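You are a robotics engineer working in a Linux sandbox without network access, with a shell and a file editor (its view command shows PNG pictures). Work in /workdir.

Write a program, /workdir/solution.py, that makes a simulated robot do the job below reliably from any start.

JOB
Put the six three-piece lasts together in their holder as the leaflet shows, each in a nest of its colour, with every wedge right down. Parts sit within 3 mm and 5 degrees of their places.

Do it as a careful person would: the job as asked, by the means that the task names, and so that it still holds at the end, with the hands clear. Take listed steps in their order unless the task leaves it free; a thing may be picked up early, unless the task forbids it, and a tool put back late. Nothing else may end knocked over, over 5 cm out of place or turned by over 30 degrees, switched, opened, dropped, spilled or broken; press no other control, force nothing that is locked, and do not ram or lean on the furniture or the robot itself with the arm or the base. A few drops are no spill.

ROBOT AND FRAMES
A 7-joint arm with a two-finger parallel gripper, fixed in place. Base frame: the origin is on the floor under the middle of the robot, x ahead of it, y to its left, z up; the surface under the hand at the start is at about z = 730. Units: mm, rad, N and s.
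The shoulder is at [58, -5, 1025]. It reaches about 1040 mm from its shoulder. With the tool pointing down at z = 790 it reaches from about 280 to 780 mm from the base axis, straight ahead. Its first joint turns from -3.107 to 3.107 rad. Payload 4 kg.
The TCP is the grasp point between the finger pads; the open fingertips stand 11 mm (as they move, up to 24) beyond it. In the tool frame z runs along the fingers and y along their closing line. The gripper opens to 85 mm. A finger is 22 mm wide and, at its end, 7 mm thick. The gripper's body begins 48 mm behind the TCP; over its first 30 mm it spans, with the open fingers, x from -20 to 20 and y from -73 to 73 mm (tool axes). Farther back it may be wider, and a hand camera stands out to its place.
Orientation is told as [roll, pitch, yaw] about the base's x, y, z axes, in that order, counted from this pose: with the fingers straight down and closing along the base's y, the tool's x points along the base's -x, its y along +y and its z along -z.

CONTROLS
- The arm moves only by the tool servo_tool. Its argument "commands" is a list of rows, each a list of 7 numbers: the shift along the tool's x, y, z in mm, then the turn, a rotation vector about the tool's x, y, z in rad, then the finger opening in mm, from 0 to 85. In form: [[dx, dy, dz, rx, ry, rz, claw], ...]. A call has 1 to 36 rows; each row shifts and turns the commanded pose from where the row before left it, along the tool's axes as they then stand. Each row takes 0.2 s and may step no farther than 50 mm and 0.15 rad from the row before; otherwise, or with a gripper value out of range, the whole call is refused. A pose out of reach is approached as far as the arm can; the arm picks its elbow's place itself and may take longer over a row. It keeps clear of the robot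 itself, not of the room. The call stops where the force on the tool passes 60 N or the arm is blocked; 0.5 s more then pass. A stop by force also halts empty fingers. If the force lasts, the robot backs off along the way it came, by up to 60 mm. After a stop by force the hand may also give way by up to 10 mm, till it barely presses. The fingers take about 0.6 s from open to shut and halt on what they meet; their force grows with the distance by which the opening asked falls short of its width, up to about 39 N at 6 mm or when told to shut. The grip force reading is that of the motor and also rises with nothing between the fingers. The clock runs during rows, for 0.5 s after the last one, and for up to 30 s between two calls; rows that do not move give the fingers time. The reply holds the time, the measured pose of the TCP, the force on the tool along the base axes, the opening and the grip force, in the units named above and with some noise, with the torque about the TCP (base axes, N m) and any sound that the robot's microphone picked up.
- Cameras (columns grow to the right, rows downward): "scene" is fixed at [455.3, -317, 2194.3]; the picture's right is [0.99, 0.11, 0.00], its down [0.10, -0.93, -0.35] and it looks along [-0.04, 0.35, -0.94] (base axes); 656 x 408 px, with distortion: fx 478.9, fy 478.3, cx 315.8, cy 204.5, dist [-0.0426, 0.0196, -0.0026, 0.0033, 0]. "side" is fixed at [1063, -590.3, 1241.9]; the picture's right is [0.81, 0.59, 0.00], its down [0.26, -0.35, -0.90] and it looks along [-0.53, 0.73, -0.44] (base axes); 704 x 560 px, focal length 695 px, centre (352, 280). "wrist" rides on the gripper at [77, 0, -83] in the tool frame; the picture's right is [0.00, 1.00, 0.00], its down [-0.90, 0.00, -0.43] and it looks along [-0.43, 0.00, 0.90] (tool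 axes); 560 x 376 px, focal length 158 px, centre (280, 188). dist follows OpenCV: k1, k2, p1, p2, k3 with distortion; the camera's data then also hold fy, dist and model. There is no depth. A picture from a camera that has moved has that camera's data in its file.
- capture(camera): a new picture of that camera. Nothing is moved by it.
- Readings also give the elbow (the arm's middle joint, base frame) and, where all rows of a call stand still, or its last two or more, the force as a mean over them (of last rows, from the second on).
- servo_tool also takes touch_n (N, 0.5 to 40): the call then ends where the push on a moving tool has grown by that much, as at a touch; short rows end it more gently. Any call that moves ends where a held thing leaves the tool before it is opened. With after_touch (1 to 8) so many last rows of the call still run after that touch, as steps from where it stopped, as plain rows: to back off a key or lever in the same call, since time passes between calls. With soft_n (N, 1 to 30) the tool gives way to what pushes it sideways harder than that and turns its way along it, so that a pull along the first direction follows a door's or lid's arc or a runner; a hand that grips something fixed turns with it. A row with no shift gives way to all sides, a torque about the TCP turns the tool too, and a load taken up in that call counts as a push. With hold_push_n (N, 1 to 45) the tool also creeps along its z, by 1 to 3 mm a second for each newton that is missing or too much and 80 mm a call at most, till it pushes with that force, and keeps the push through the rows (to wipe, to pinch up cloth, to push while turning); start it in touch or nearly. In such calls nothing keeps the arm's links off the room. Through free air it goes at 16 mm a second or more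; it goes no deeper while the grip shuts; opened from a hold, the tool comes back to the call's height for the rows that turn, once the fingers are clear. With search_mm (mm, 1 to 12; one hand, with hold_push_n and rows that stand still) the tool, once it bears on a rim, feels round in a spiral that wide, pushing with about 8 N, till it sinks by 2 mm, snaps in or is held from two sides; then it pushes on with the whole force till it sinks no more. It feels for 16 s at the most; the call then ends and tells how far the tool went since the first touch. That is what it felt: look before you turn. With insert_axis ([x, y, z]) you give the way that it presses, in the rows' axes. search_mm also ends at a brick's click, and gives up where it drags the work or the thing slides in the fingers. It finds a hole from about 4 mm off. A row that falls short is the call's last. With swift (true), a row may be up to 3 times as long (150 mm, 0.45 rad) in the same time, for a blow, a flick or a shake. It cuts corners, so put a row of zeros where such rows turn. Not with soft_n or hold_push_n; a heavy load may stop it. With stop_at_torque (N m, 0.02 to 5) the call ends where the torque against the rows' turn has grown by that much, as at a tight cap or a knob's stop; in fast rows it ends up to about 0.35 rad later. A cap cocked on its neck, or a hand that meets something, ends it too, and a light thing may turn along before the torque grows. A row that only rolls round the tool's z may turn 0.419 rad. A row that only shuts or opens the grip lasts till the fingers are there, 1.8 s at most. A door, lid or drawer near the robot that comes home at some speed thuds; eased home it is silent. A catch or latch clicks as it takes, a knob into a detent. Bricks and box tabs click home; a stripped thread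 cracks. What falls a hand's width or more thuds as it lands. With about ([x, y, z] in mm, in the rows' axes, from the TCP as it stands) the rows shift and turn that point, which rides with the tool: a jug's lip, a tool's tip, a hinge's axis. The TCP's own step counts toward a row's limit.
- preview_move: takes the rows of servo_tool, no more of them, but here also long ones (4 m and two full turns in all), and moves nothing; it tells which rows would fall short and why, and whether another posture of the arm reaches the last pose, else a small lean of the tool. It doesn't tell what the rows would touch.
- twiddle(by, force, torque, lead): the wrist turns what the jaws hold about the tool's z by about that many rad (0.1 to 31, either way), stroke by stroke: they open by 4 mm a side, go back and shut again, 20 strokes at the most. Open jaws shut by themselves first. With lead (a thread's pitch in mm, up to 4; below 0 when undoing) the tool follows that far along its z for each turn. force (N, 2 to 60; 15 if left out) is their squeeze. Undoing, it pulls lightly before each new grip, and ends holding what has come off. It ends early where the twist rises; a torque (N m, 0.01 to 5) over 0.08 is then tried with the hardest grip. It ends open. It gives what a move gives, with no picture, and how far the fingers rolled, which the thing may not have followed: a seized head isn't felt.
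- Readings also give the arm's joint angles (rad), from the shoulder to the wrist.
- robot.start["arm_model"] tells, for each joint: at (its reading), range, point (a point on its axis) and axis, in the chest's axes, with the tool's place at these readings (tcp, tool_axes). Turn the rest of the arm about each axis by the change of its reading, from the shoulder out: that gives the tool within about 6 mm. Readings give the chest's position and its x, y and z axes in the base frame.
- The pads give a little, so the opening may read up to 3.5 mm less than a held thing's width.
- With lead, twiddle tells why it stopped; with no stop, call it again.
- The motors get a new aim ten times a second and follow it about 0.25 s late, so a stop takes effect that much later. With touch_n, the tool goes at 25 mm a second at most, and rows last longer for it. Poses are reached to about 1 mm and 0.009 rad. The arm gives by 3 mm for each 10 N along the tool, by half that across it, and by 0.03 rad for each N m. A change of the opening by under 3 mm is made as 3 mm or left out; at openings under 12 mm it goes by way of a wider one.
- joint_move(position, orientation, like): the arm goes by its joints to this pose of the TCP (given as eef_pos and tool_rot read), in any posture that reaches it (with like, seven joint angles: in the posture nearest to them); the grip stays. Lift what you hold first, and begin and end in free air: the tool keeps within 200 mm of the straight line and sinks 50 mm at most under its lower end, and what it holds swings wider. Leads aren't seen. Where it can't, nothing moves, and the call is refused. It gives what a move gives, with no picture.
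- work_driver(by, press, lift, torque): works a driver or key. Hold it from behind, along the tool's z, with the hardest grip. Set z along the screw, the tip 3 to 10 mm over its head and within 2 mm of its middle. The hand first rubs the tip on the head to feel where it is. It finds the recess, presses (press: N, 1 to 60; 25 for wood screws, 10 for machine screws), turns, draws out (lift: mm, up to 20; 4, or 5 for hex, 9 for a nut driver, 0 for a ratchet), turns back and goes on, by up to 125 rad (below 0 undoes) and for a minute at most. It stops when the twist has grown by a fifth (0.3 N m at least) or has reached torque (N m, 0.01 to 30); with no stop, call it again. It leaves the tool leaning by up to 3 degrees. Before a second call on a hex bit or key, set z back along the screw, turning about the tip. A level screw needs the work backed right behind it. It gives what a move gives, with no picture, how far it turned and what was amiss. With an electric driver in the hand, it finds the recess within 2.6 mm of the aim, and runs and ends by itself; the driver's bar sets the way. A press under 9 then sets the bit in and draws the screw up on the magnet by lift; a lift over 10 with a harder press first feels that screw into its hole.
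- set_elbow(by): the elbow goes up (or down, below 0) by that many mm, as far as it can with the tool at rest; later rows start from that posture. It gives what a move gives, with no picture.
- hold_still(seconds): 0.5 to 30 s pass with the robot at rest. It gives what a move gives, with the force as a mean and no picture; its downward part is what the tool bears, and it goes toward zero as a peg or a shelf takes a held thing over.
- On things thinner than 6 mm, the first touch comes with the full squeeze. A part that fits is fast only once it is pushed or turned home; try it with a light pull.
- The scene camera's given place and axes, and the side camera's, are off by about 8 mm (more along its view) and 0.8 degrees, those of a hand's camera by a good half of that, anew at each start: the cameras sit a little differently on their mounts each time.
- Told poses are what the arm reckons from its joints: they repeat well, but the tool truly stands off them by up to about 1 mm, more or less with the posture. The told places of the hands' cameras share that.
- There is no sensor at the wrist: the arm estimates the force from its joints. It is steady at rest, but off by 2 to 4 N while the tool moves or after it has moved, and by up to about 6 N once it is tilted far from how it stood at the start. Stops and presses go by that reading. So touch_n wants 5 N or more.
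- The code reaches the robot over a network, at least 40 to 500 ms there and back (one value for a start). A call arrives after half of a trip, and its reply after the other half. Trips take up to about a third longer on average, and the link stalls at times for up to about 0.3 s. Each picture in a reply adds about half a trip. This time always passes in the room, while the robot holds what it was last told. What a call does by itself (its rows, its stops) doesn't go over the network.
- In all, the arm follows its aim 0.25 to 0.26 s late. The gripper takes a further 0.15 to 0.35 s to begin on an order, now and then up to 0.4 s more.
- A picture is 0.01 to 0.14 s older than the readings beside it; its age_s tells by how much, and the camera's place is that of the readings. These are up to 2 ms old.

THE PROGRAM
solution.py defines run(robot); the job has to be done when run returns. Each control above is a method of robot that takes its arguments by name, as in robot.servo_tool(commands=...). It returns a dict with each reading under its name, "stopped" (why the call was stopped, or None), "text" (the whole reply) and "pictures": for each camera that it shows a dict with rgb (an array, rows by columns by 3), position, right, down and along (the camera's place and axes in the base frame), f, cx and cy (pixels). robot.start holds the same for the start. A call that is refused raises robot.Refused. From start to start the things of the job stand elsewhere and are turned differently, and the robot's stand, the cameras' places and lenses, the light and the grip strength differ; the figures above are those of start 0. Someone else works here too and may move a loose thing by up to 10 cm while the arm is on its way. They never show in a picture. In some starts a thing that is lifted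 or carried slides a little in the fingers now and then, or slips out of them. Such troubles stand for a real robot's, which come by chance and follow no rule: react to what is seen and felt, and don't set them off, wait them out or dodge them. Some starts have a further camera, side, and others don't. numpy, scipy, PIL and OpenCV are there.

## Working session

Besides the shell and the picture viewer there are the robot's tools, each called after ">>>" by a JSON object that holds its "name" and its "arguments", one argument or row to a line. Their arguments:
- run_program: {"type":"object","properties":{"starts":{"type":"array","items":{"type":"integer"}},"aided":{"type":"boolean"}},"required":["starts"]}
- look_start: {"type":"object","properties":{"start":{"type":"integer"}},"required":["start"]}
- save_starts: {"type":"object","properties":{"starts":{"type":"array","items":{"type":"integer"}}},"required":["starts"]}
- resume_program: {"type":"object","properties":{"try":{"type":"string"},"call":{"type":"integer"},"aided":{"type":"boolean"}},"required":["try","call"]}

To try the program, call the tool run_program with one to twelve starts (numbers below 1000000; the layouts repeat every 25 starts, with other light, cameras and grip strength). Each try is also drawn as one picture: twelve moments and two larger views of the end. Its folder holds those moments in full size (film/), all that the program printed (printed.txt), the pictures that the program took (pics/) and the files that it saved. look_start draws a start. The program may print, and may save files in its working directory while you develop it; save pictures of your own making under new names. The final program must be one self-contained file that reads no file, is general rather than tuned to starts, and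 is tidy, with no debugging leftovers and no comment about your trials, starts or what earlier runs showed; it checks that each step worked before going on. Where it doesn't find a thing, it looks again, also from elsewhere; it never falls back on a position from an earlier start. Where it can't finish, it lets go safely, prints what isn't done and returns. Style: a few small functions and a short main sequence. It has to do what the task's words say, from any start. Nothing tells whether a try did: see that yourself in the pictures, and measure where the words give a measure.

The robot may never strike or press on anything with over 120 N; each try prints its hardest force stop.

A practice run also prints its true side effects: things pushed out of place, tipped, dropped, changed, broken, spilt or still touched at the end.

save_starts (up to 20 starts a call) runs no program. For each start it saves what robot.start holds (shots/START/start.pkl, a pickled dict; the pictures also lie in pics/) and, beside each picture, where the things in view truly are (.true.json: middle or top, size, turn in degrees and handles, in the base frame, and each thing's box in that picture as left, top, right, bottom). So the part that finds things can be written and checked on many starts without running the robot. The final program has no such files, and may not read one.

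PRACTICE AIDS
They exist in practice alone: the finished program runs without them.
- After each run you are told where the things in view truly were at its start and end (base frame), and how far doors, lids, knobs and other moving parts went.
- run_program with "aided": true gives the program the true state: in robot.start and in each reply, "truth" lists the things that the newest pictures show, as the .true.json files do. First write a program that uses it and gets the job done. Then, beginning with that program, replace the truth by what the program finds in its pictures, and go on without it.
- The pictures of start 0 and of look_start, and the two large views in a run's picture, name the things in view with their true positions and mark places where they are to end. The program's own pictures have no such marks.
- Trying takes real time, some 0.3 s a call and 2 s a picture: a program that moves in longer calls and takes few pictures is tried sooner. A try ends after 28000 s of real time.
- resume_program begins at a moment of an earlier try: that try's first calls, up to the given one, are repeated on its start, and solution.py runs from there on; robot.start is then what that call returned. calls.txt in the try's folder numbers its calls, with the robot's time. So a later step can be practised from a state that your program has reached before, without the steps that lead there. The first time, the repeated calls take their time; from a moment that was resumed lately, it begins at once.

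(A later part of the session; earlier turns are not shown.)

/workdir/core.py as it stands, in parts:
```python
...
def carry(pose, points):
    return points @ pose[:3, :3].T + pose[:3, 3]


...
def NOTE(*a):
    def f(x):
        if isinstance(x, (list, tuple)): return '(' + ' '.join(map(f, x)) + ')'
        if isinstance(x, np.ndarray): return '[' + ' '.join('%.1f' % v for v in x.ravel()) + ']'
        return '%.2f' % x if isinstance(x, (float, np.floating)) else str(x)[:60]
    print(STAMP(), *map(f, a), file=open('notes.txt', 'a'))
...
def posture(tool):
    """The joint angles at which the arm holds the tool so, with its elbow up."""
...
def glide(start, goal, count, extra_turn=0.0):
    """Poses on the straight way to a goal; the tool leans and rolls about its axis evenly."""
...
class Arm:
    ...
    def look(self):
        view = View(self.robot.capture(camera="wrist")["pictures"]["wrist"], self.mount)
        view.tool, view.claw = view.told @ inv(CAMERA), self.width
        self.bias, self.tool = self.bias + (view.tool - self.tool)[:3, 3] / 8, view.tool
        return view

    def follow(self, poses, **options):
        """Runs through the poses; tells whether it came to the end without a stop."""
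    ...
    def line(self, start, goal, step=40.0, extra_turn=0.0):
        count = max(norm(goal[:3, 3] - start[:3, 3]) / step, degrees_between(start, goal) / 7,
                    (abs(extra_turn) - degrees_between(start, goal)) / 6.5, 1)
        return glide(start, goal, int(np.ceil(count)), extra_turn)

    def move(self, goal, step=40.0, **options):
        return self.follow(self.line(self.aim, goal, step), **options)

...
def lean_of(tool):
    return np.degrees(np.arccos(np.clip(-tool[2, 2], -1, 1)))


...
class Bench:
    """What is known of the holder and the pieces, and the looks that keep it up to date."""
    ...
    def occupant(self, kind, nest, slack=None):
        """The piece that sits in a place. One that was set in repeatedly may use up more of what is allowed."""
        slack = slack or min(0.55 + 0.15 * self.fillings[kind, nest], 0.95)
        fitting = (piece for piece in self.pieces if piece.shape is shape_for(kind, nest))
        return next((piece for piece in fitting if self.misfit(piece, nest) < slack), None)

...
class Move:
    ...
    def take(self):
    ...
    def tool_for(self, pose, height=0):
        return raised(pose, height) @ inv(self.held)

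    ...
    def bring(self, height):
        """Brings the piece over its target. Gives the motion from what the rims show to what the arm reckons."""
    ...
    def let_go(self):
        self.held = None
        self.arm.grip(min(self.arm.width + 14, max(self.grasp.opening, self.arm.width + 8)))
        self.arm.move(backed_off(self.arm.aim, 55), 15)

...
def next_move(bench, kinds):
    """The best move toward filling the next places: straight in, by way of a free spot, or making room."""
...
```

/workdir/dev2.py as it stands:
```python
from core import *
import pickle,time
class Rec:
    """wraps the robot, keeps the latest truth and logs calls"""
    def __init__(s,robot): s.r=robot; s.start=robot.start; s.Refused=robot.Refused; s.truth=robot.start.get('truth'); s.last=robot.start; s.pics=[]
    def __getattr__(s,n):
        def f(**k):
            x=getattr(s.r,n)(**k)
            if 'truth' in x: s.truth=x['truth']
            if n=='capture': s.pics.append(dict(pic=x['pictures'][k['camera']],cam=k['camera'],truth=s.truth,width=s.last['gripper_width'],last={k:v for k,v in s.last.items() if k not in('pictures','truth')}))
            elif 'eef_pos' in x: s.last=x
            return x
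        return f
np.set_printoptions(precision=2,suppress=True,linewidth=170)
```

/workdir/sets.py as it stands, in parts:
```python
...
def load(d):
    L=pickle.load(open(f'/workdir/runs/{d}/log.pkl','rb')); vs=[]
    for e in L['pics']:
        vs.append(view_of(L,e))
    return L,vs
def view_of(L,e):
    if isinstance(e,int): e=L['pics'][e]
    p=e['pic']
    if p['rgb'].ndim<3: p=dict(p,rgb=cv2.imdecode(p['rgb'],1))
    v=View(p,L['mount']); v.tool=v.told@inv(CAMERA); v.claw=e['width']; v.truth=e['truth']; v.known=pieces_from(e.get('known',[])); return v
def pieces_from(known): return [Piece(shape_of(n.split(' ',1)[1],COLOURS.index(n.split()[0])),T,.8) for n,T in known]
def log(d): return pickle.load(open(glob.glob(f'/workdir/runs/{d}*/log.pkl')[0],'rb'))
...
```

```bash
cd /workdir
grep -A4 -E ">> yellow left toe" runs/012_start5/notes.txt | cut -c1-220 | head -24; echo; grep -A1 -E ">> blue left" runs/012_start5/notes.txt | cut -c1-220 | head -8; echo; awk '/>> yellow heel nest None/{f=1} f' runs/012_start10/notes.txt | cut -c1-190 | grep -v anchor | head -120
```

```text
68|287 >> yellow left toe nest None [944.1 -54.4 754.7] lean 47.39 50.00 [216.6 423.7]
69|301 pre 0.79 [-1.4 -1.4 -0.4] 0.76 False
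69|308 grip 64.00 64.22 [3.5 1.7 -1.9]
70|309 hold 0.80 [0.7 0.9 0.1] [0.4 -0.2 -0.5] 64.00
71|317 hold 0.82 [-0.2 -0.0 0.2] [-0.1 0.0 0.1] 64.00
--
73|327 >> yellow left toe nest 2 [247.6 441.4 757.9] lean 5.03 5.00 [576.0 292.0]
73|334 stop None [-4.3 -1.0 11.5] 42.23 [-0.1 0.2 1.1]
73|335 stop None [57.8 -19.6 10.2] 18.69 [0.9 0.6 0.7]
74|337 stop None [99.0 50.9 10.2] 16.36 [0.8 0.1 0.5]
75|338 stop None [-28.8 118.8 9.8] 27.80 [1.0 0.0 -0.4]
--
77|340 >> yellow left toe nest 2 [249.2 441.0 760.8] lean 5.60 5.00 [576.0 292.0]
77|342 stop None [-6.8 -17.0 33.4] 49.82 [1.1 0.5 -0.7]
77|343 stop None [56.8 -33.5 9.1] 13.51 [-0.5 1.1 -0.2]
78|345 stop None [97.6 36.4 8.3] 11.55 [-1.5 1.9 -0.1]
79|347 stop None [-28.6 104.0 8.6] 24.70 [-0.2 1.9 1.4]
--
81|348 >> yellow left toe nest 2 [249.1 441.3 760.9] lean 5.73 5.00 [576.0 292.0]
81|350 stop None [-7.8 -31.2 31.9] 47.96 [-1.0 2.3 1.2]
81|352 stop None [53.9 -44.6 8.2] 9.62 [-1.1 1.3 1.5]
82|353 stop None [93.6 26.6 7.3] 7.90 [-0.2 0.1 1.1]
83|355 stop None [-33.0 94.3 7.8] 22.43 [0.0 0.4 0.1]
--

108|447 >> blue left toe nest None [831.7 -24.9 759.4] lean 14.98 15.00 [324.9 509.0]
108|460 stop None [-262.7 344.2 24.0] 75.62 [1.0 1.3 0.5]
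112|472 >> blue left toe nest None [831.9 -26.4 760.0] lean 15.55 15.00 [324.9 509.0]
112|476 stop None [-20.2 -67.2 23.4] 140.38 [0.9 -0.1 -0.4]
116|486 >> blue left toe nest None [831.9 -26.5 760.2] lean 15.53 15.00 [324.9 509.0]
116|490 stop None [-19.4 -68.5 22.0] 140.61 [0.8 0.3 -0.2]
120|500 >> blue left toe nest None [831.8 -26.6 759.8] lean 15.39 15.00 [324.9 509.0]
120|504 stop None [-19.7 -69.3 22.8] 140.77 [0.9 -0.3 0.1]

110|471 >> yellow heel nest None [737.0 -195.6 750.2] lean 21.71 12.26 [257.3 555.6]
111|482 pre 0.65 [-0.3 -0.1 0.9] 0.18 False
111|488 grip 45.60 45.20 [-0.7 2.0 0.6]
112|490 hold 0.76 [1.1 0.6 -0.8] [-0.6 -0.4 0.7] 45.60
113|498 hold 0.74 [-0.3 -0.2 -0.0] [0.6 -0.7 0.3] 45.60
114|501 hold 0.78 [0.2 -0.1 0.2] [0.0 0.6 0.2] 45.60
114|504 low [-1.1 0.1 -0.9] 0.17 stopped in row 9: the force on the tool changed by as much a [-0.4 1.9 1.0]
115|507 conf 0.16 [1.1 0.9 -0.6] 0.13
119|516 lost yellow heel 0.11 [252.9 582.7 760.2]
119|516 new 17 ((yellow heel 0.75 [247.3 571.6 759.1] -0.03))
119|516 >> yellow heel nest None [247.3 571.6 759.1] lean 31.67 60.00 [293.3 549.0]
120|524 pre 0.72 [-0.9 0.4 -0.5] 0.65 False
120|529 grip 41.20 41.21 [0.3 -0.1 -0.8]
121|530 hold 0.86 [0.3 0.1 -0.5] [-0.2 -0.6 0.7] 41.20
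122|542 hold 0.85 [1.2 0.1 -0.5] [0.5 1.1 -0.1] 41.20
123|545 hold 0.90 [0.1 -0.1 -0.5] [0.3 -0.4 0.2] 41.20
123|548 low [-0.6 0.5 2.5] 0.43 stopped in row 8: the force on the tool changed by as much a [-0.3 1.1 -1.3]
124|551 conf 0.83 [-0.2 0.9 0.1] 1.16
124|551 >> yellow heel nest 2 [281.3 526.9 763.5] lean 0.03 0.00 [509.2 360.4]
125|561 pre 0.74 [0.1 -0.3 0.0] 0.10 False
125|566 grip 40.30 40.46 [-0.9 0.1 2.2]
126|568 hold 0.79 [-0.2 0.1 0.0] [0.1 0.5 -0.5] 40.30
127|572 hold 0.76 [0.2 -0.1 -0.3] [-0.1 -0.1 0.3] 40.30
128|574 hold 0.76 [0.3 -0.0 -0.4] [0.1 -0.3 0.2] 40.30
128|578 low [-0.1 0.1 1.7] 0.22 stopped in row 9: the force on the tool changed by as much a [-0.1 0.4 0.2]
129|580 conf 0.86 [0.0 1.2 -0.0] 0.42
139|600 review ((0.71 0.20) (0.74 0.41) (0.78 0.13) (0.76 0.28) (0.75 0.24) (0.79 0.36) (0.74 0.16) (0.69 0.42) (0.74 0.13) (0.75 0.39) (0.74 0.13) (0.80 0.46))
139|600 >> blue wedge nest 5 [379.2 277.9 768.1] lean 1.00 0.00 [684.5 182.9]
140|606 pre 0.79 [0.1 -0.1 0.2] 0.14 False
140|610 grip 14.80 13.57 [0.4 1.2 -0.9]
141|611 hold 0.81 [-0.8 0.1 -0.1] [-0.2 -0.5 0.7] 14.80
142|614 hold 0.72 [0.2 -0.1 0.6] [0.0 -0.3 0.6] 14.80
143|616 hold 0.77 [-0.1 -0.1 0.2] [-0.1 -0.2 0.4] 14.80
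143|620 low [0.2 0.1 44.5] 0.33 None [0.6 0.9 -0.8]
143|623 stop None [0.1 0.8 4.9] 0.35 [-0.4 0.2 4.7]
143|623 low [-0.2 0.9 8.9] 0.35 None [-0.4 0.2 4.7]
143|626 stop None [-1.0 -0.7 -4.8] 0.54 [0.2 0.3 -1.9]
147|645 new 18 ((blue right toe 0.72 [413.5 313.4 768.8] 0.95))
151|657 lost blue right toe 0.16 [711.8 211.0 774.1]
151|657 >> blue right toe nest 5 [413.5 313.4 768.8] lean 13.60 5.00 [684.5 182.9]
152|662 pre 0.82 [0.1 0.7 -0.1] 0.31 False
152|668 grip 53.50 54.00 [0.0 0.6 -0.3]
153|669 hold 0.74 [-0.0 0.5 0.1] [-0.6 0.3 -0.9] 53.50
154|673 hold 0.52 [0.1 -0.1 -3.1] [1.8 -0.2 1.5] 53.50
155|675 hold 0.63 [0.3 0.4 0.7] [-0.7 0.2 -0.0] 53.50
155|679 low [0.3 0.9 2.2] 0.31 stopped in row 9: the force on the tool changed by as much a [0.2 -1.0 -0.4]
156|682 conf 0.79 [-0.2 0.5 0.0] 0.08
156|682 >> blue wedge nest 5 [425.1 161.3 769.3] lean 0.80 0.00 [684.5 182.9]
157|686 pre 0.76 [0.2 0.1 -0.3] 0.19 False
157|690 grip 14.80 13.57 [-0.3 -0.6 -0.6]
158|691 hold 0.83 [-0.7 -0.2 0.8] [-0.2 -1.1 -0.7] 14.80
159|694 hold 0.72 [0.0 0.0 0.5] [-0.1 0.5 -0.1] 14.80
163|714 lost blue wedge 0.05 [380.5 277.0 773.2]
167|726 new 17 ((blue wedge 0.63 [753.6 135.4 760.3] -0.33))
167|726 >> blue heel nest 5 [663.5 161.1 780.7] lean 0.33 0.00 [684.5 182.9]
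168|732 pre 0.69 [0.0 0.5 -0.3] 0.13 False
168|738 grip 43.10 43.39 [0.6 0.9 -0.1]
169|739 hold 0.84 [-0.7 -0.4 -1.0] [-1.2 0.7 0.6] 43.10
170|741 hold 0.87 [-0.1 -0.1 0.1] [0.0 0.1 0.2] 43.10
171|743 hold 0.85 [0.0 -0.0 -0.1] [-0.1 -0.1 0.0] 43.10
171|747 low [0.0 0.6 -0.8] 0.16 None [-0.1 1.0 2.4]
172|749 conf 0.67 [0.4 1.6 -0.1] 0.53
172|749 >> blue wedge nest 5 [426.8 161.0 768.6] lean 0.05 0.00 [684.5 182.9]
173|753 pre 0.76 [-0.3 0.1 -0.1] 0.10 False
173|757 grip 14.80 13.57 [0.5 0.5 0.0]
174|759 hold 0.83 [-0.9 0.1 0.5] [-0.2 -1.5 -0.3] 14.80
175|762 hold 0.74 [0.1 0.0 0.4] [-0.1 0.2 -0.0] 14.80
176|763 hold 0.76 [-0.1 0.0 0.1] [0.1 0.1 -0.1] 14.80
176|768 low [0.5 0.5 44.8] 0.31 None [-0.1 1.5 0.6]
176|771 stop None [0.8 0.0 5.8] 0.51 [-0.1 0.2 7.4]
176|771 low [1.1 0.9 9.8] 0.51 None [-0.1 0.2 7.4]
176|774 stop None [0.4 0.6 -5.7] 0.14 [0.2 0.3 -4.2]
180|793 lost green wedge 0.22 [496.2 182.2 764.9]
180|793 new 17 ((blue right toe 0.66 [452.0 191.1 759.6] 1.00))
184|805 lost blue right toe 0.17 [710.2 210.4 774.4]
211|875 new 17 ((green wedge 0.61 [501.9 181.4 765.7] 1.00))
211|875 >> blue right toe nest 5 [451.7 191.6 759.8] lean 5.06 5.00 [684.5 182.9]
212|886 pre 0.83 [0.1 0.3 -0.7] 0.27 False
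212|892 grip 53.50 54.00 [0.2 1.5 1.0]
213|894 hold 0.61 [0.5 0.2 -0.4] [-0.9 0.1 -1.4] 53.50
214|897 hold 0.66 [-0.4 -0.4 0.4] [0.7 0.3 0.5] 53.50
215|899 hold 0.65 [0.1 0.3 -0.1] [-0.1 0.2 0.6] 53.50
215|903 low [-0.3 0.1 -0.3] 0.19 None [-0.3 0.9 3.2]
216|906 conf 0.88 [0.2 1.1 -0.0] 0.22
216|906 >> blue wedge nest 5 [426.4 162.6 779.3] lean 0.28 0.00 [684.5 182.9]
217|910 pre 0.01 [-0.1 -0.2 0.2] 0.06 False
221|920 lost blue wedge 0.02 [426.4 162.6 779.3]
221|920 >> green wedge nest 0 [305.5 344.2 764.6] lean 0.89 0.00 [392.5 478.9]
222|925 pre 0.65 [-0.6 -0.1 -0.3] 0.25 False
222|929 grip 14.80 13.81 [-1.0 0.2 0.5]
223|931 hold 0.77 [-1.2 0.1 0.3] [-0.3 -0.6 -0.2] 14.80
224|934 hold 0.78 [0.2 -0.0 0.7] [0.3 1.0 -0.1] 14.80
225|936 hold 0.79 [-0.3 -0.0 0.3] [0.1 -0.1 -0.1] 14.80
225|940 low [-0.5 -0.2 36.9] 0.12 None [0.7 0.5 -0.1]
225|943 low [-0.6 1.0 7.2] 0.30 None [-0.8 -0.6 4.6]
229|966 new 17 ((green heel 0.68 [312.8 322.2 762.4] 1.00))
233|977 lost green heel 0.09 [375.0 461.8 777.6]
233|977 >> green heel nest 0 [312.8 322.2 762.4] lean 0.44 0.00 [392.5 478.9]
234|982 pre 0.44 [-0.4 0.1 -0.2] 0.03 False
234|988 grip 37.50 37.90 [0.1 -0.3 0.2]
235|989 hold 0.26 [-0.5 -0.7 -2.7] [1.3 0.6 -0.0] 37.50
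243|1020 >> green heel nest 0 [313.7 322.2 762.8] lean 0.47 0.00 [392.5 478.9]
244|1024 pre 0.39 [-0.5 0.1 -0.3] 0.05 False
248|1035 >> green heel nest 0 [313.7 322.1 762.7] lean 0.36 0.00 [392.5 478.9]
249|1040 pre 0.41 [-0.5 0.2 -0.3] 0.04 False
249|1046 grip 37.50 37.90 [0.3 1.0 -0.3]
250|1047 hold 0.29 [-0.4 -0.7 -2.2] [0.5 0.3 -1.4] 37.50
258|1077 >> green heel nest 0 [314.1 321.9 762.7] lean 0.67 0.00 [392.5 478.9]
259|1082 pre 0.39 [-0.4 0.3 -0.4] 0.03 False
263|1093 >> green heel nest 0 [313.8 322.1 762.7] lean 0.35 0.00 [392.5 478.9]
264|1097 pre 0.43 [-0.4 0.3 -0.4] 0.03 False
264|1103 grip 37.50 37.90 [0.4 0.1 -1.0]
265|1104 hold 0.27 [-0.8 -0.7 -2.0] [0.8 0.3 -1.9] 37.50
273|1135 >> green heel nest 0 [314.8 322.2 762.9] lean 0.47 0.00 [392.5 478.9]
274|1139 pre 0.43 [-0.4 0.3 -0.4] 0.04 False
274|1145 grip 37.50 37.90 [0.7 0.2 -0.3]
275|1146 hold 0.25 [-0.8 -0.7 -1.8] [0.3 0.7 -1.8] 37.50
283|1177 >> green heel nest 0 [315.5 322.9 762.6] lean 0.45 0.00 [392.5 478.9]
284|1182 pre 0.41 [-0.5 0.1 -0.3] 0.03 False
284|1187 grip 37.50 37.90 [1.1 0.4 -1.1]
```

```bash
cat /tmp/o3 | cut -c1-150 | grep -c ok; grep FAIL /tmp/o3 | cut -c1-150
```

```text
54
FAIL 21 yellow right toe (0, -1, 0) up-0.05 r690: clear2 11s
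FAIL 20 green left toe (1, 0, 0) up-0.49 r388: clear3 10s
FAIL 11 green right toe (1, 0, 0) up-0.51 r778: clear2 9s
FAIL 14 green heel (0, 0, 1) up-1.00 r498: clear3 12s
FAIL 8 green right toe (-1, 0, 0) up-0.49 r533: clear3 12s
FAIL 0 green right toe (-1, 0, 0) up-0.49 r527: clear4 9s
```

```bash
cd /workdir && export OMP_NUM_THREADS=1 OPENBLAS_NUM_THREADS=1; grep capture runs/012_start10/calls.txt | sed -n '139p;143p'; cat > /tmp/a.py <<'E'
import sys; sys.path.insert(0,'/workdir')
from sets import *
L=log('012_start5')
for k in list(range(0,10,3))+list(range(62,82,1))+[100,104,107,108,109,112]:
    e=L['pics'][k]; v=view_of(L,k); print(k,e['tag'][:8],np.array(e['last']['joint angles']),posture(v.tool),'lean %.0f'%lean_of(v.tool))
r=pickle.load(open('shots/5/start.pkl','rb')); print([ (j['range']) for j in r['arm_model']['joints']] if 'joints' in r['arm_model'] else r['arm_model'])
E
python3 /tmp/a.py
cat > solution.py <<'E'
import sys; sys.path.insert(0,'/workdir')
from sets import *
def run(robot):
    robot=Rec(robot); arm=Arm(robot); bench=Bench(arm)
    L=log('012_start10'); bench.holder=L['holder']; arm.mount=L['mount']; bench.pieces=pieces_from(L['pics'][139]['known']); bench.fillings.update(product(KINDS,range(6)))
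    def tr(T):
        return [(t['name'][-5:],carry(inv(T),np.array(t['centre'])),t['yaw'],t['tilt']) for t in robot.truth if norm(np.array(t['centre'])[:2]-T[:2,3])<60]
    for it in range(2):
        m=next_move(bench,KINDS); m.take(); top=HEIGHT*SIZES[m.piece.shape.colour]
        toe,heel=(bench.occupant(k,m.nest) for k in KINDS[:2])
        target=m.bring(top+14)@glide(toe.pose,heel.pose,2)[0]
        arm.move(m.tool_for(target,top+4),6); print(m.piece.shape.name,m.nest); NOTE(tr(m.target))
        aim=arm.aim
        for h in [40,25,18,14,11,8,6,4,2,0,-2,-4,-6,-8,-10,-12,-14]:
            goal=m.tool_for(target,h); arm.aim=aim; arm.follow(arm.line(aim,goal,2)+[goal]*3); aim=goal
            NOTE(h,(inv(target)@arm.tool@m.held)[:3,3],arm.force,arm.width,robot.last['text'][-80:] if 'sound' in robot.last['text'] or 'click' in robot.last['text'] else '')
            if h in (11,4,-4,-14): arm.look(); NOTE(tr(m.target))
            if arm.force[2]>35: break
        arm.aim=arm.tool; m.let_go(); arm.look(); NOTE(tr(m.target)); m.piece.pose=m.target
E
```

```text
376 599.9 s capture
387 616.1 s capture
0 find_hol [ 1.31  0.3  -0.01  1.55  0.01  1.28  1.83] [1.32 0.31 0.   1.56 0.   1.28 1.82] lean 0
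3 look_at [ 0.45  0.79  0.34  1.42 -0.73  1.33  0.79] [ 0.26  0.77  0.    1.42 -0.52  1.22  0.64] lean 30
6 look_at [ 0.97  1.04  0.87  1.1  -0.21  1.3  -0.06] [ 0.62  0.92  0.    1.08  0.5   1.35 -0.5 ] lean 30
9 look_at [ 0.25  1.12  0.71  0.78 -0.74  1.06  0.3 ] [ 0.03  1.06  0.    0.78 -0.    0.95 -0.  ] lean 20
62 confirm [ 1.63  1.16  0.92  1.01 -0.41  1.27 -1.58] [ 1.3   1.04  0.    0.99  0.43  1.28 -2.05] lean 25
63 take [ 1.25  0.94  0.38  1.11 -0.33  1.15  0.12] [ 1.08  0.92  0.    1.11  0.    1.11 -0.09] lean 0
64 take [ 1.24  0.97  0.36  1.13 -0.33  1.09  0.12] [ 1.08  0.96  0.    1.13  0.    1.06 -0.09] lean 0
65 carry_to [ 0.85  0.9   0.43  1.07 -0.34  1.24  0.35] [0.67 0.88 0.   1.07 0.01 1.21 0.14] lean 1
66 carry_to [ 0.84  0.96  0.39  1.16 -0.36  1.09  0.36] [0.67 0.94 0.   1.15 0.   1.04 0.13] lean 0
67 confirm [ 0.84  0.93  0.39  1.13 -0.33  1.15  0.35] [0.67 0.91 0.   1.12 0.01 1.11 0.14] lean 0
68 take [-0.2   1.41  0.57  0.35 -1.35  1.06 -2.15] [-0.29  1.39  0.    0.36 -0.77  0.96 -2.2 ] lean 47
69 take [-0.16  1.41  0.56  0.48 -1.4   1.   -2.03] [-0.27  1.39  0.    0.48 -0.83  0.86 -2.09] lean 47
70 carry_to [ 1.9   0.94  0.51  1.44 -2.77 -1.26 -2.2 ] [1.62 0.9  0.   1.42 0.71 1.42 0.67] lean 50
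71 carry_to [ 1.85  1.08  0.42  1.44 -2.74 -1.16 -2.32] [1.62 1.05 0.   1.42 0.73 1.32 0.57] lean 50
72 confirm [ 1.82  1.01  0.36  1.44 -2.67 -1.22 -2.34] [1.62 0.99 0.   1.43 0.73 1.35 0.6 ] lean 50
73 look_at [ 1.57  0.69  0.37  1.54 -3.08 -1.06 -3.05] [ 1.35  0.67  0.    1.53  0.32  1.09 -0.12] lean 18
74 look_at [ 1.56  0.67  0.34  1.58 -3.07 -1.03 -3.04] [ 1.35  0.65  0.    1.57  0.3   1.06 -0.11] lean 16
75 look_at [ 1.51  0.64  0.31  1.61 -3.08 -1.01 -3.05] [ 1.32  0.63  0.    1.6   0.27  1.03 -0.09] lean 15
76 look_at [ 1.48  0.63  0.29  1.62 -3.07 -0.99 -3.05] [ 1.3   0.63  0.    1.61  0.26  1.02 -0.09] lean 14
77 look_at [ 1.46  0.63  0.26  1.61 -3.08 -1.   -3.05] [ 1.3   0.63  0.    1.61  0.24  1.02 -0.06] lean 13
78 look_at [ 1.45  0.61  0.24  1.65 -3.08 -0.97 -3.05] [ 1.29  0.61  0.    1.64  0.22  0.98 -0.05] lean 11
79 look_at [ 1.41  0.59  0.21  1.69 -3.08 -0.94 -3.04] [ 1.27  0.58  0.    1.68  0.21  0.95 -0.04] lean 10
80 look_at [ 1.4   0.59  0.21  1.68 -3.08 -0.94 -3.04] [ 1.26  0.59  0.    1.68  0.21  0.95 -0.04] lean 10
81 look_at [ 1.37  0.58  0.17  1.68 -3.08 -0.94 -3.05] [ 1.26  0.58  0.    1.68  0.18  0.95 -0.02] lean 9
100 look_at [ 0.33  1.2  -1.48  1.48 -1.95 -1.51  2.31] [ 0.95  0.68  0.    1.51 -0.    0.95  0.  ] lean 0
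104 take [ 0.34  1.3  -1.39  1.16 -1.87 -1.54  2.51] [0.81 0.89 0.   1.19 0.03 1.05 0.  ] lean 2
107 confirm [ 0.36  1.27 -1.39  1.11 -1.91 -1.58  2.54] [0.81 0.88 0.   1.14 0.03 1.13 0.  ] lean 2
108 look_at [-0.14  1.41 -1.67  0.51 -1.51 -1.59  2.83] [ 0.06  1.14  0.    0.56  0.    1.27 -0.  ] lean 10
109 look_at [-0.17  1.4  -1.7   0.66 -1.57 -1.78  2.73] [ 0.09  1.06  0.    0.7   0.01  1.38 -0.01] lean 0
112 look_at [-0.14  1.41 -1.64  0.51 -1.53 -1.58  2.83] [0.06 1.14 0.   0.55 0.   1.27 0.  ] lean 10
{'at': [1.31266, 0.30613, -0.00506, 1.55387, 0.00524, 1.28212, 1.82684], 'range': [[-3.05433, 3.05433], [-2.19911, 2.19911], [-3.05433, 3.05433], [0.03491, 2.53073], [-3.05433, 3.05433], [-2.04204, 2.04204], [-3.05433, 3.05433]], 'point': [[60.0, 0.0, -128.4], [65.2, -1.4, 0.0], [87.5, 58.3, 200.6], [97.6, 121.2, 401.2], [141.4, 316.2, 341.8], [166.6, 414.6, 311.6], [167.0, 414.4, 144.1]], 'axis': [[0.0, 0.0, 1.0], [-0.9669, 0.2553, 0.0], [-0.077, -0.2914, -0.9535], [-0.9681, 0.2507, 0.0015], [-0.2399, -0.928, 0.2852], [-0.9684, 0.2493, -0.0034], [-0.0032, 0.0013, 1.0]], 'slides': [False, False, False, False, False, False, False], 'tcp': [167.5, 414.2, 2.1], 'tool_axes': [[-1.0, -0.004, -0.0032], [-0.004, 1.0, -0.0014], [0.0032, -0.0013, -1.0]]}
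```

>>> {"name": "resume_program", "arguments": {
  "try": "012_start10",
  "call": 376,
  "aided": true
}}

```text
start 10: the program ran to its end; ended at 694 s after 72 calls; force stops 0; side effects: none; picture: runs/013_start10/film.png
truly, at the start (base frame, mm): left last toe middle [44.0, 529.0, 756.0], turned 134.0 degrees; last heel middle [835.0, -54.0, 756.0], turned 130.0 degrees; last wedge middle [495.0, 184.0, 772.0], turned -45.0 degrees; right last toe middle [793.0, -146.0, 756.0], turned -73.0 degrees; last heel middle [165.0, 491.0, 765.0], turned 1.0 degrees; last wedge middle [304.0, 345.0, 772.0], turned 19.0 degrees; left last toe middle [916.0, 12.0, 758.0], turned 139.0 degrees; last heel middle [221.0, 387.0, 767.0], turned 177.0 degrees; last wedge middle [368.0, 219.0, 774.0], turned -50.0 degrees; right last toe middle [247.0, 658.0, 767.0], turned 75.0 degrees; last heel middle [738.0, -196.0, 748.0], turned 54.0 degrees; last wedge middle [517.0, 111.0, 774.0], turned -45.0 degrees; left last toe middle [620.0, -35.0, 769.0], turned 113.0 degrees; last heel middle [201.0, 581.0, 769.0], turned 47.0 degrees; last wedge middle [424.0, 163.0, 776.0], turned -41.0 degrees; right last toe middle [265.0, 525.0, 769.0], turned -158.0 degrees
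truly, at the end (base frame, mm): left last toe middle [422.0, 508.0, 781.0], turned -45.0 degrees; last heel middle [431.0, 403.0, 781.0], turned -46.0 degrees; last wedge middle [392.0, 481.0, 788.0], turned -47.0 degrees; right last toe middle [477.0, 450.0, 781.0], turned -44.0 degrees; last heel middle [373.0, 463.0, 781.0], turned -47.0 degrees; last wedge middle [304.0, 345.0, 772.0], turned 19.0 degrees; left last toe middle [539.0, 392.0, 783.0], turned -45.0 degrees; last heel middle [548.0, 283.0, 783.0], turned -45.0 degrees; last wedge middle [368.0, 219.0, 774.0], turned -50.0 degrees; right last toe middle [596.0, 334.0, 783.0], turned -45.0 degrees; last heel middle [489.0, 342.0, 783.0], turned -45.0 degrees; last wedge middle [517.0, 111.0, 774.0], turned -45.0 degrees; left last toe middle [659.0, 275.0, 785.0], turned -46.0 degrees; last heel middle [604.0, 223.0, 785.0], turned -45.0 degrees; last wedge middle [424.0, 163.0, 776.0], turned -41.0 degrees; right last toe middle [717.0, 219.0, 785.0], turned -45.0 degrees
blue wedge 5
green wedge 0
```

```bash
cd /workdir; cut -c1-200 runs/013_start10/notes.txt
```

```text
 pre 0.76 [-0.0 -0.2 0.2] 0.12 False
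 grip 14.80 13.57 [0.5 0.9 -0.6]
 hold 0.80 [-0.6 0.3 -0.2] [-0.3 0.2 -0.0] 14.80
 hold 0.73 [0.1 -0.1 0.8] [-0.0 -0.2 0.5] 14.80
 hold 0.75 [-0.2 -0.0 0.3] [-0.0 0.1 0.2] 14.80
 anchor [0.3 0.9 0.4] 0.09
 ((t toe [-2.6 47.0 29.4] -45.00 0))
 40 [0.2 -0.0 39.9] [0.0 0.6 -0.1] 14.80 
 25 [0.1 0.7 27.7] [0.2 0.7 2.5] 14.80 
 stop None [0.3 0.9 4.2] 0.17 [-0.5 -0.2 6.5]
 18 [-0.2 0.8 22.2] [-0.5 -0.2 6.5] 14.80 
 stop None [-0.0 0.6 4.6] 0.25 [-1.2 -0.3 6.4]
 14 [-0.2 0.4 18.6] [-1.2 -0.3 6.4] 14.80 
 stop None [-0.0 0.6 4.9] 0.17 [-0.7 -1.1 7.0]
 11 [-0.2 0.4 15.9] [-0.7 -1.1 7.0] 14.80 
 ((t toe [-2.6 48.4 29.4] -45.00 0))
 stop None [0.3 0.8 4.2] 0.19 [-0.3 -0.6 6.4]
 8 [-0.2 0.9 12.2] [-0.3 -0.6 6.4] 14.80 
 6 [-0.4 0.7 8.7] [-0.5 0.1 4.6] 14.80 
 stop None [0.2 1.0 4.5] 0.19 [-0.7 0.1 6.0]
 4 [-0.4 1.0 8.5] [-0.7 0.1 6.0] 14.80 
 ((t toe [-2.6 48.4 29.4] -45.00 0))
 stop None [0.2 0.8 4.9] 0.17 [-1.4 0.0 5.3]
 2 [-0.2 0.6 6.9] [-1.4 0.0 5.3] 14.80 
 0 [-0.4 0.4 3.6] [-0.9 -0.4 3.6] 14.80 
 -2 [-0.5 0.1 1.2] [-0.1 -0.1 4.0] 14.80 
 -4 [-0.7 -0.1 -0.6] [-2.0 -0.1 5.1] 14.80 
 ((t toe [-2.6 48.4 29.4] -45.00 0))
 stop None [-0.3 0.7 5.4] 0.19 [-2.7 -0.6 7.8]
 -6 [-0.6 0.1 -0.6] [-2.7 -0.6 7.8] 14.80 
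 stop None [-0.2 0.7 7.4] 0.17 [-3.9 -0.8 10.4]
 -8 [-0.5 0.3 -0.6] [-3.9 -0.8 10.4] 14.80 
 stop None [-0.3 0.6 9.4] 0.24 [-2.5 -0.3 12.3]
 -10 [-0.4 0.3 -0.6] [-2.5 -0.3 12.3] 14.80 
 stop None [-0.2 0.6 11.4] 0.24 [-3.6 -0.5 15.5]
 -12 [-0.3 0.4 -0.6] [-3.6 -0.5 15.5] 14.80 
 stop None [-0.1 0.6 13.4] 0.30 [-4.6 -1.1 17.9]
 -14 [-0.2 0.6 -0.6] [-4.6 -1.1 17.9] 14.80 
 ((t toe [-2.6 48.4 29.4] -45.00 0))
 stop None [-0.4 -0.8 -13.1] 0.10 [0.0 1.9 -2.6]
 ((t toe [-2.6 48.4 29.4] -45.00 0))
 pre 0.59 [0.0 0.2 -0.2] 0.06 False
 grip 14.80 13.81 [0.7 1.1 0.6]
 hold 0.80 [-0.8 -0.3 0.2] [0.3 -1.2 0.1] 14.80
 hold 0.76 [0.1 -0.0 0.5] [0.1 1.5 -0.2] 14.80
 hold 0.78 [-0.2 0.0 0.2] [0.1 -0.1 -0.1] 14.80
 anchor [0.5 -0.7 0.6] 0.08
 ((t toe [-1.2 40.0 25.5] -45.00 0) (wedge [-1.2 0.4 89.5] -46.00 0) ( heel [-1.8 -25.7 25.5] -46.00 0))
 40 [0.4 -0.6 40.3] [-0.3 0.9 0.2] 14.80 
 25 [0.0 0.2 28.3] [-0.1 0.5 4.5] 14.80 
 stop None [-0.3 -0.3 6.1] 0.15 [-0.2 -0.7 7.6]
 18 [0.3 -0.3 24.1] [-0.2 -0.7 7.6] 14.80 
 stop None [-0.2 -0.1 6.0] 0.15 [-2.3 -1.2 7.0]
 14 [0.2 -0.1 20.0] [-2.3 -1.2 7.0] 14.80 
 stop None [-0.1 -0.2 5.4] 0.14 [-3.1 -0.1 7.9]
 11 [0.1 -0.2 16.4] [-3.1 -0.1 7.9] 14.80 
 ((t toe [-0.5 40.7 25.5] -45.00 0) (wedge [-1.2 0.4 50.5] -46.00 1) ( heel [-1.8 -25.7 25.5] -46.00 1))
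 stop None [0.1 -0.1 6.4] 0.14 [-3.6 1.0 9.0]
 8 [0.2 0.1 14.3] [-3.6 1.0 9.0] 14.80 
 stop None [0.1 -0.2 4.7] 0.14 [-1.7 0.7 6.0]
 6 [0.3 0.0 10.6] [-1.7 0.7 6.0] 14.80 
 stop None [0.0 -0.7 4.0] 0.11 [-0.9 1.1 5.6]
 4 [0.5 -0.3 7.9] [-0.9 1.1 5.6] 14.80 
 ((t toe [-0.5 40.7 25.5] -46.00 0) (wedge [-1.2 0.4 41.5] -46.00 1) ( heel [-1.1 -25.0 25.5] -46.00 0))
 stop None [0.1 -0.4 5.9] 0.04 [-1.6 -0.7 8.0]
 2 [0.4 -0.2 7.8] [-1.6 -0.7 8.0] 14.80 
 stop None [0.2 -0.3 6.5] 0.03 [-2.3 -0.3 8.8]
 0 [0.4 -0.1 6.4] [-2.3 -0.3 8.8] 14.80 
 stop None [0.1 -0.3 6.8] 0.22 [-1.3 -0.1 8.5]
 -2 [0.3 0.2 4.7] [-1.3 -0.1 8.5] 14.80 
 stop None [-0.0 -0.3 6.6] 0.22 [-1.3 -1.0 8.8]
 -4 [0.2 0.1 2.5] [-1.3 -1.0 8.8] 14.80 
 ((t toe [0.2 41.4 25.5] -46.00 0) (wedge [-0.5 1.1 36.5] -46.00 1) ( heel [-1.1 -25.0 25.5] -46.00 0))
 stop None [0.1 -0.4 6.3] 0.22 [-1.2 -1.0 8.3]
 -6 [0.3 0.1 0.3] [-1.2 -1.0 8.3] 14.80 
 stop None [0.1 -0.4 6.8] 0.22 [-0.7 -0.3 9.9]
 -8 [0.3 0.1 -1.2] [-0.7 -0.3 9.9] 14.80 
 stop None [0.4 -0.2 8.8] 0.19 [-2.8 -1.7 13.0]
 -10 [0.2 0.3 -1.2] [-2.8 -1.7 13.0] 14.80 
 stop None [0.4 -0.3 10.8] 0.33 [-2.4 -1.8 15.7]
 -12 [0.1 0.4 -1.2] [-2.4 -1.8 15.7] 14.80 
 stop None [0.9 -0.4 12.5] 0.38 [-2.4 -2.6 18.5]
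 -14 [0.5 0.7 -1.5] [-2.4 -2.6 18.5] 14.80 
 ((t toe [0.2 41.4 25.5] -46.00 0) (wedge [-0.5 1.1 32.5] -46.00 1) ( heel [-1.1 -25.0 25.5] -46.00 0))
 stop None [-0.3 -0.9 -11.6] 0.48 [0.8 1.2 -1.0]
 ((t toe [0.2 41.4 25.5] -45.00 0) (wedge [-1.9 1.1 32.5] -47.00 0) ( heel [-2.5 -25.0 25.5] -47.00 0))
```

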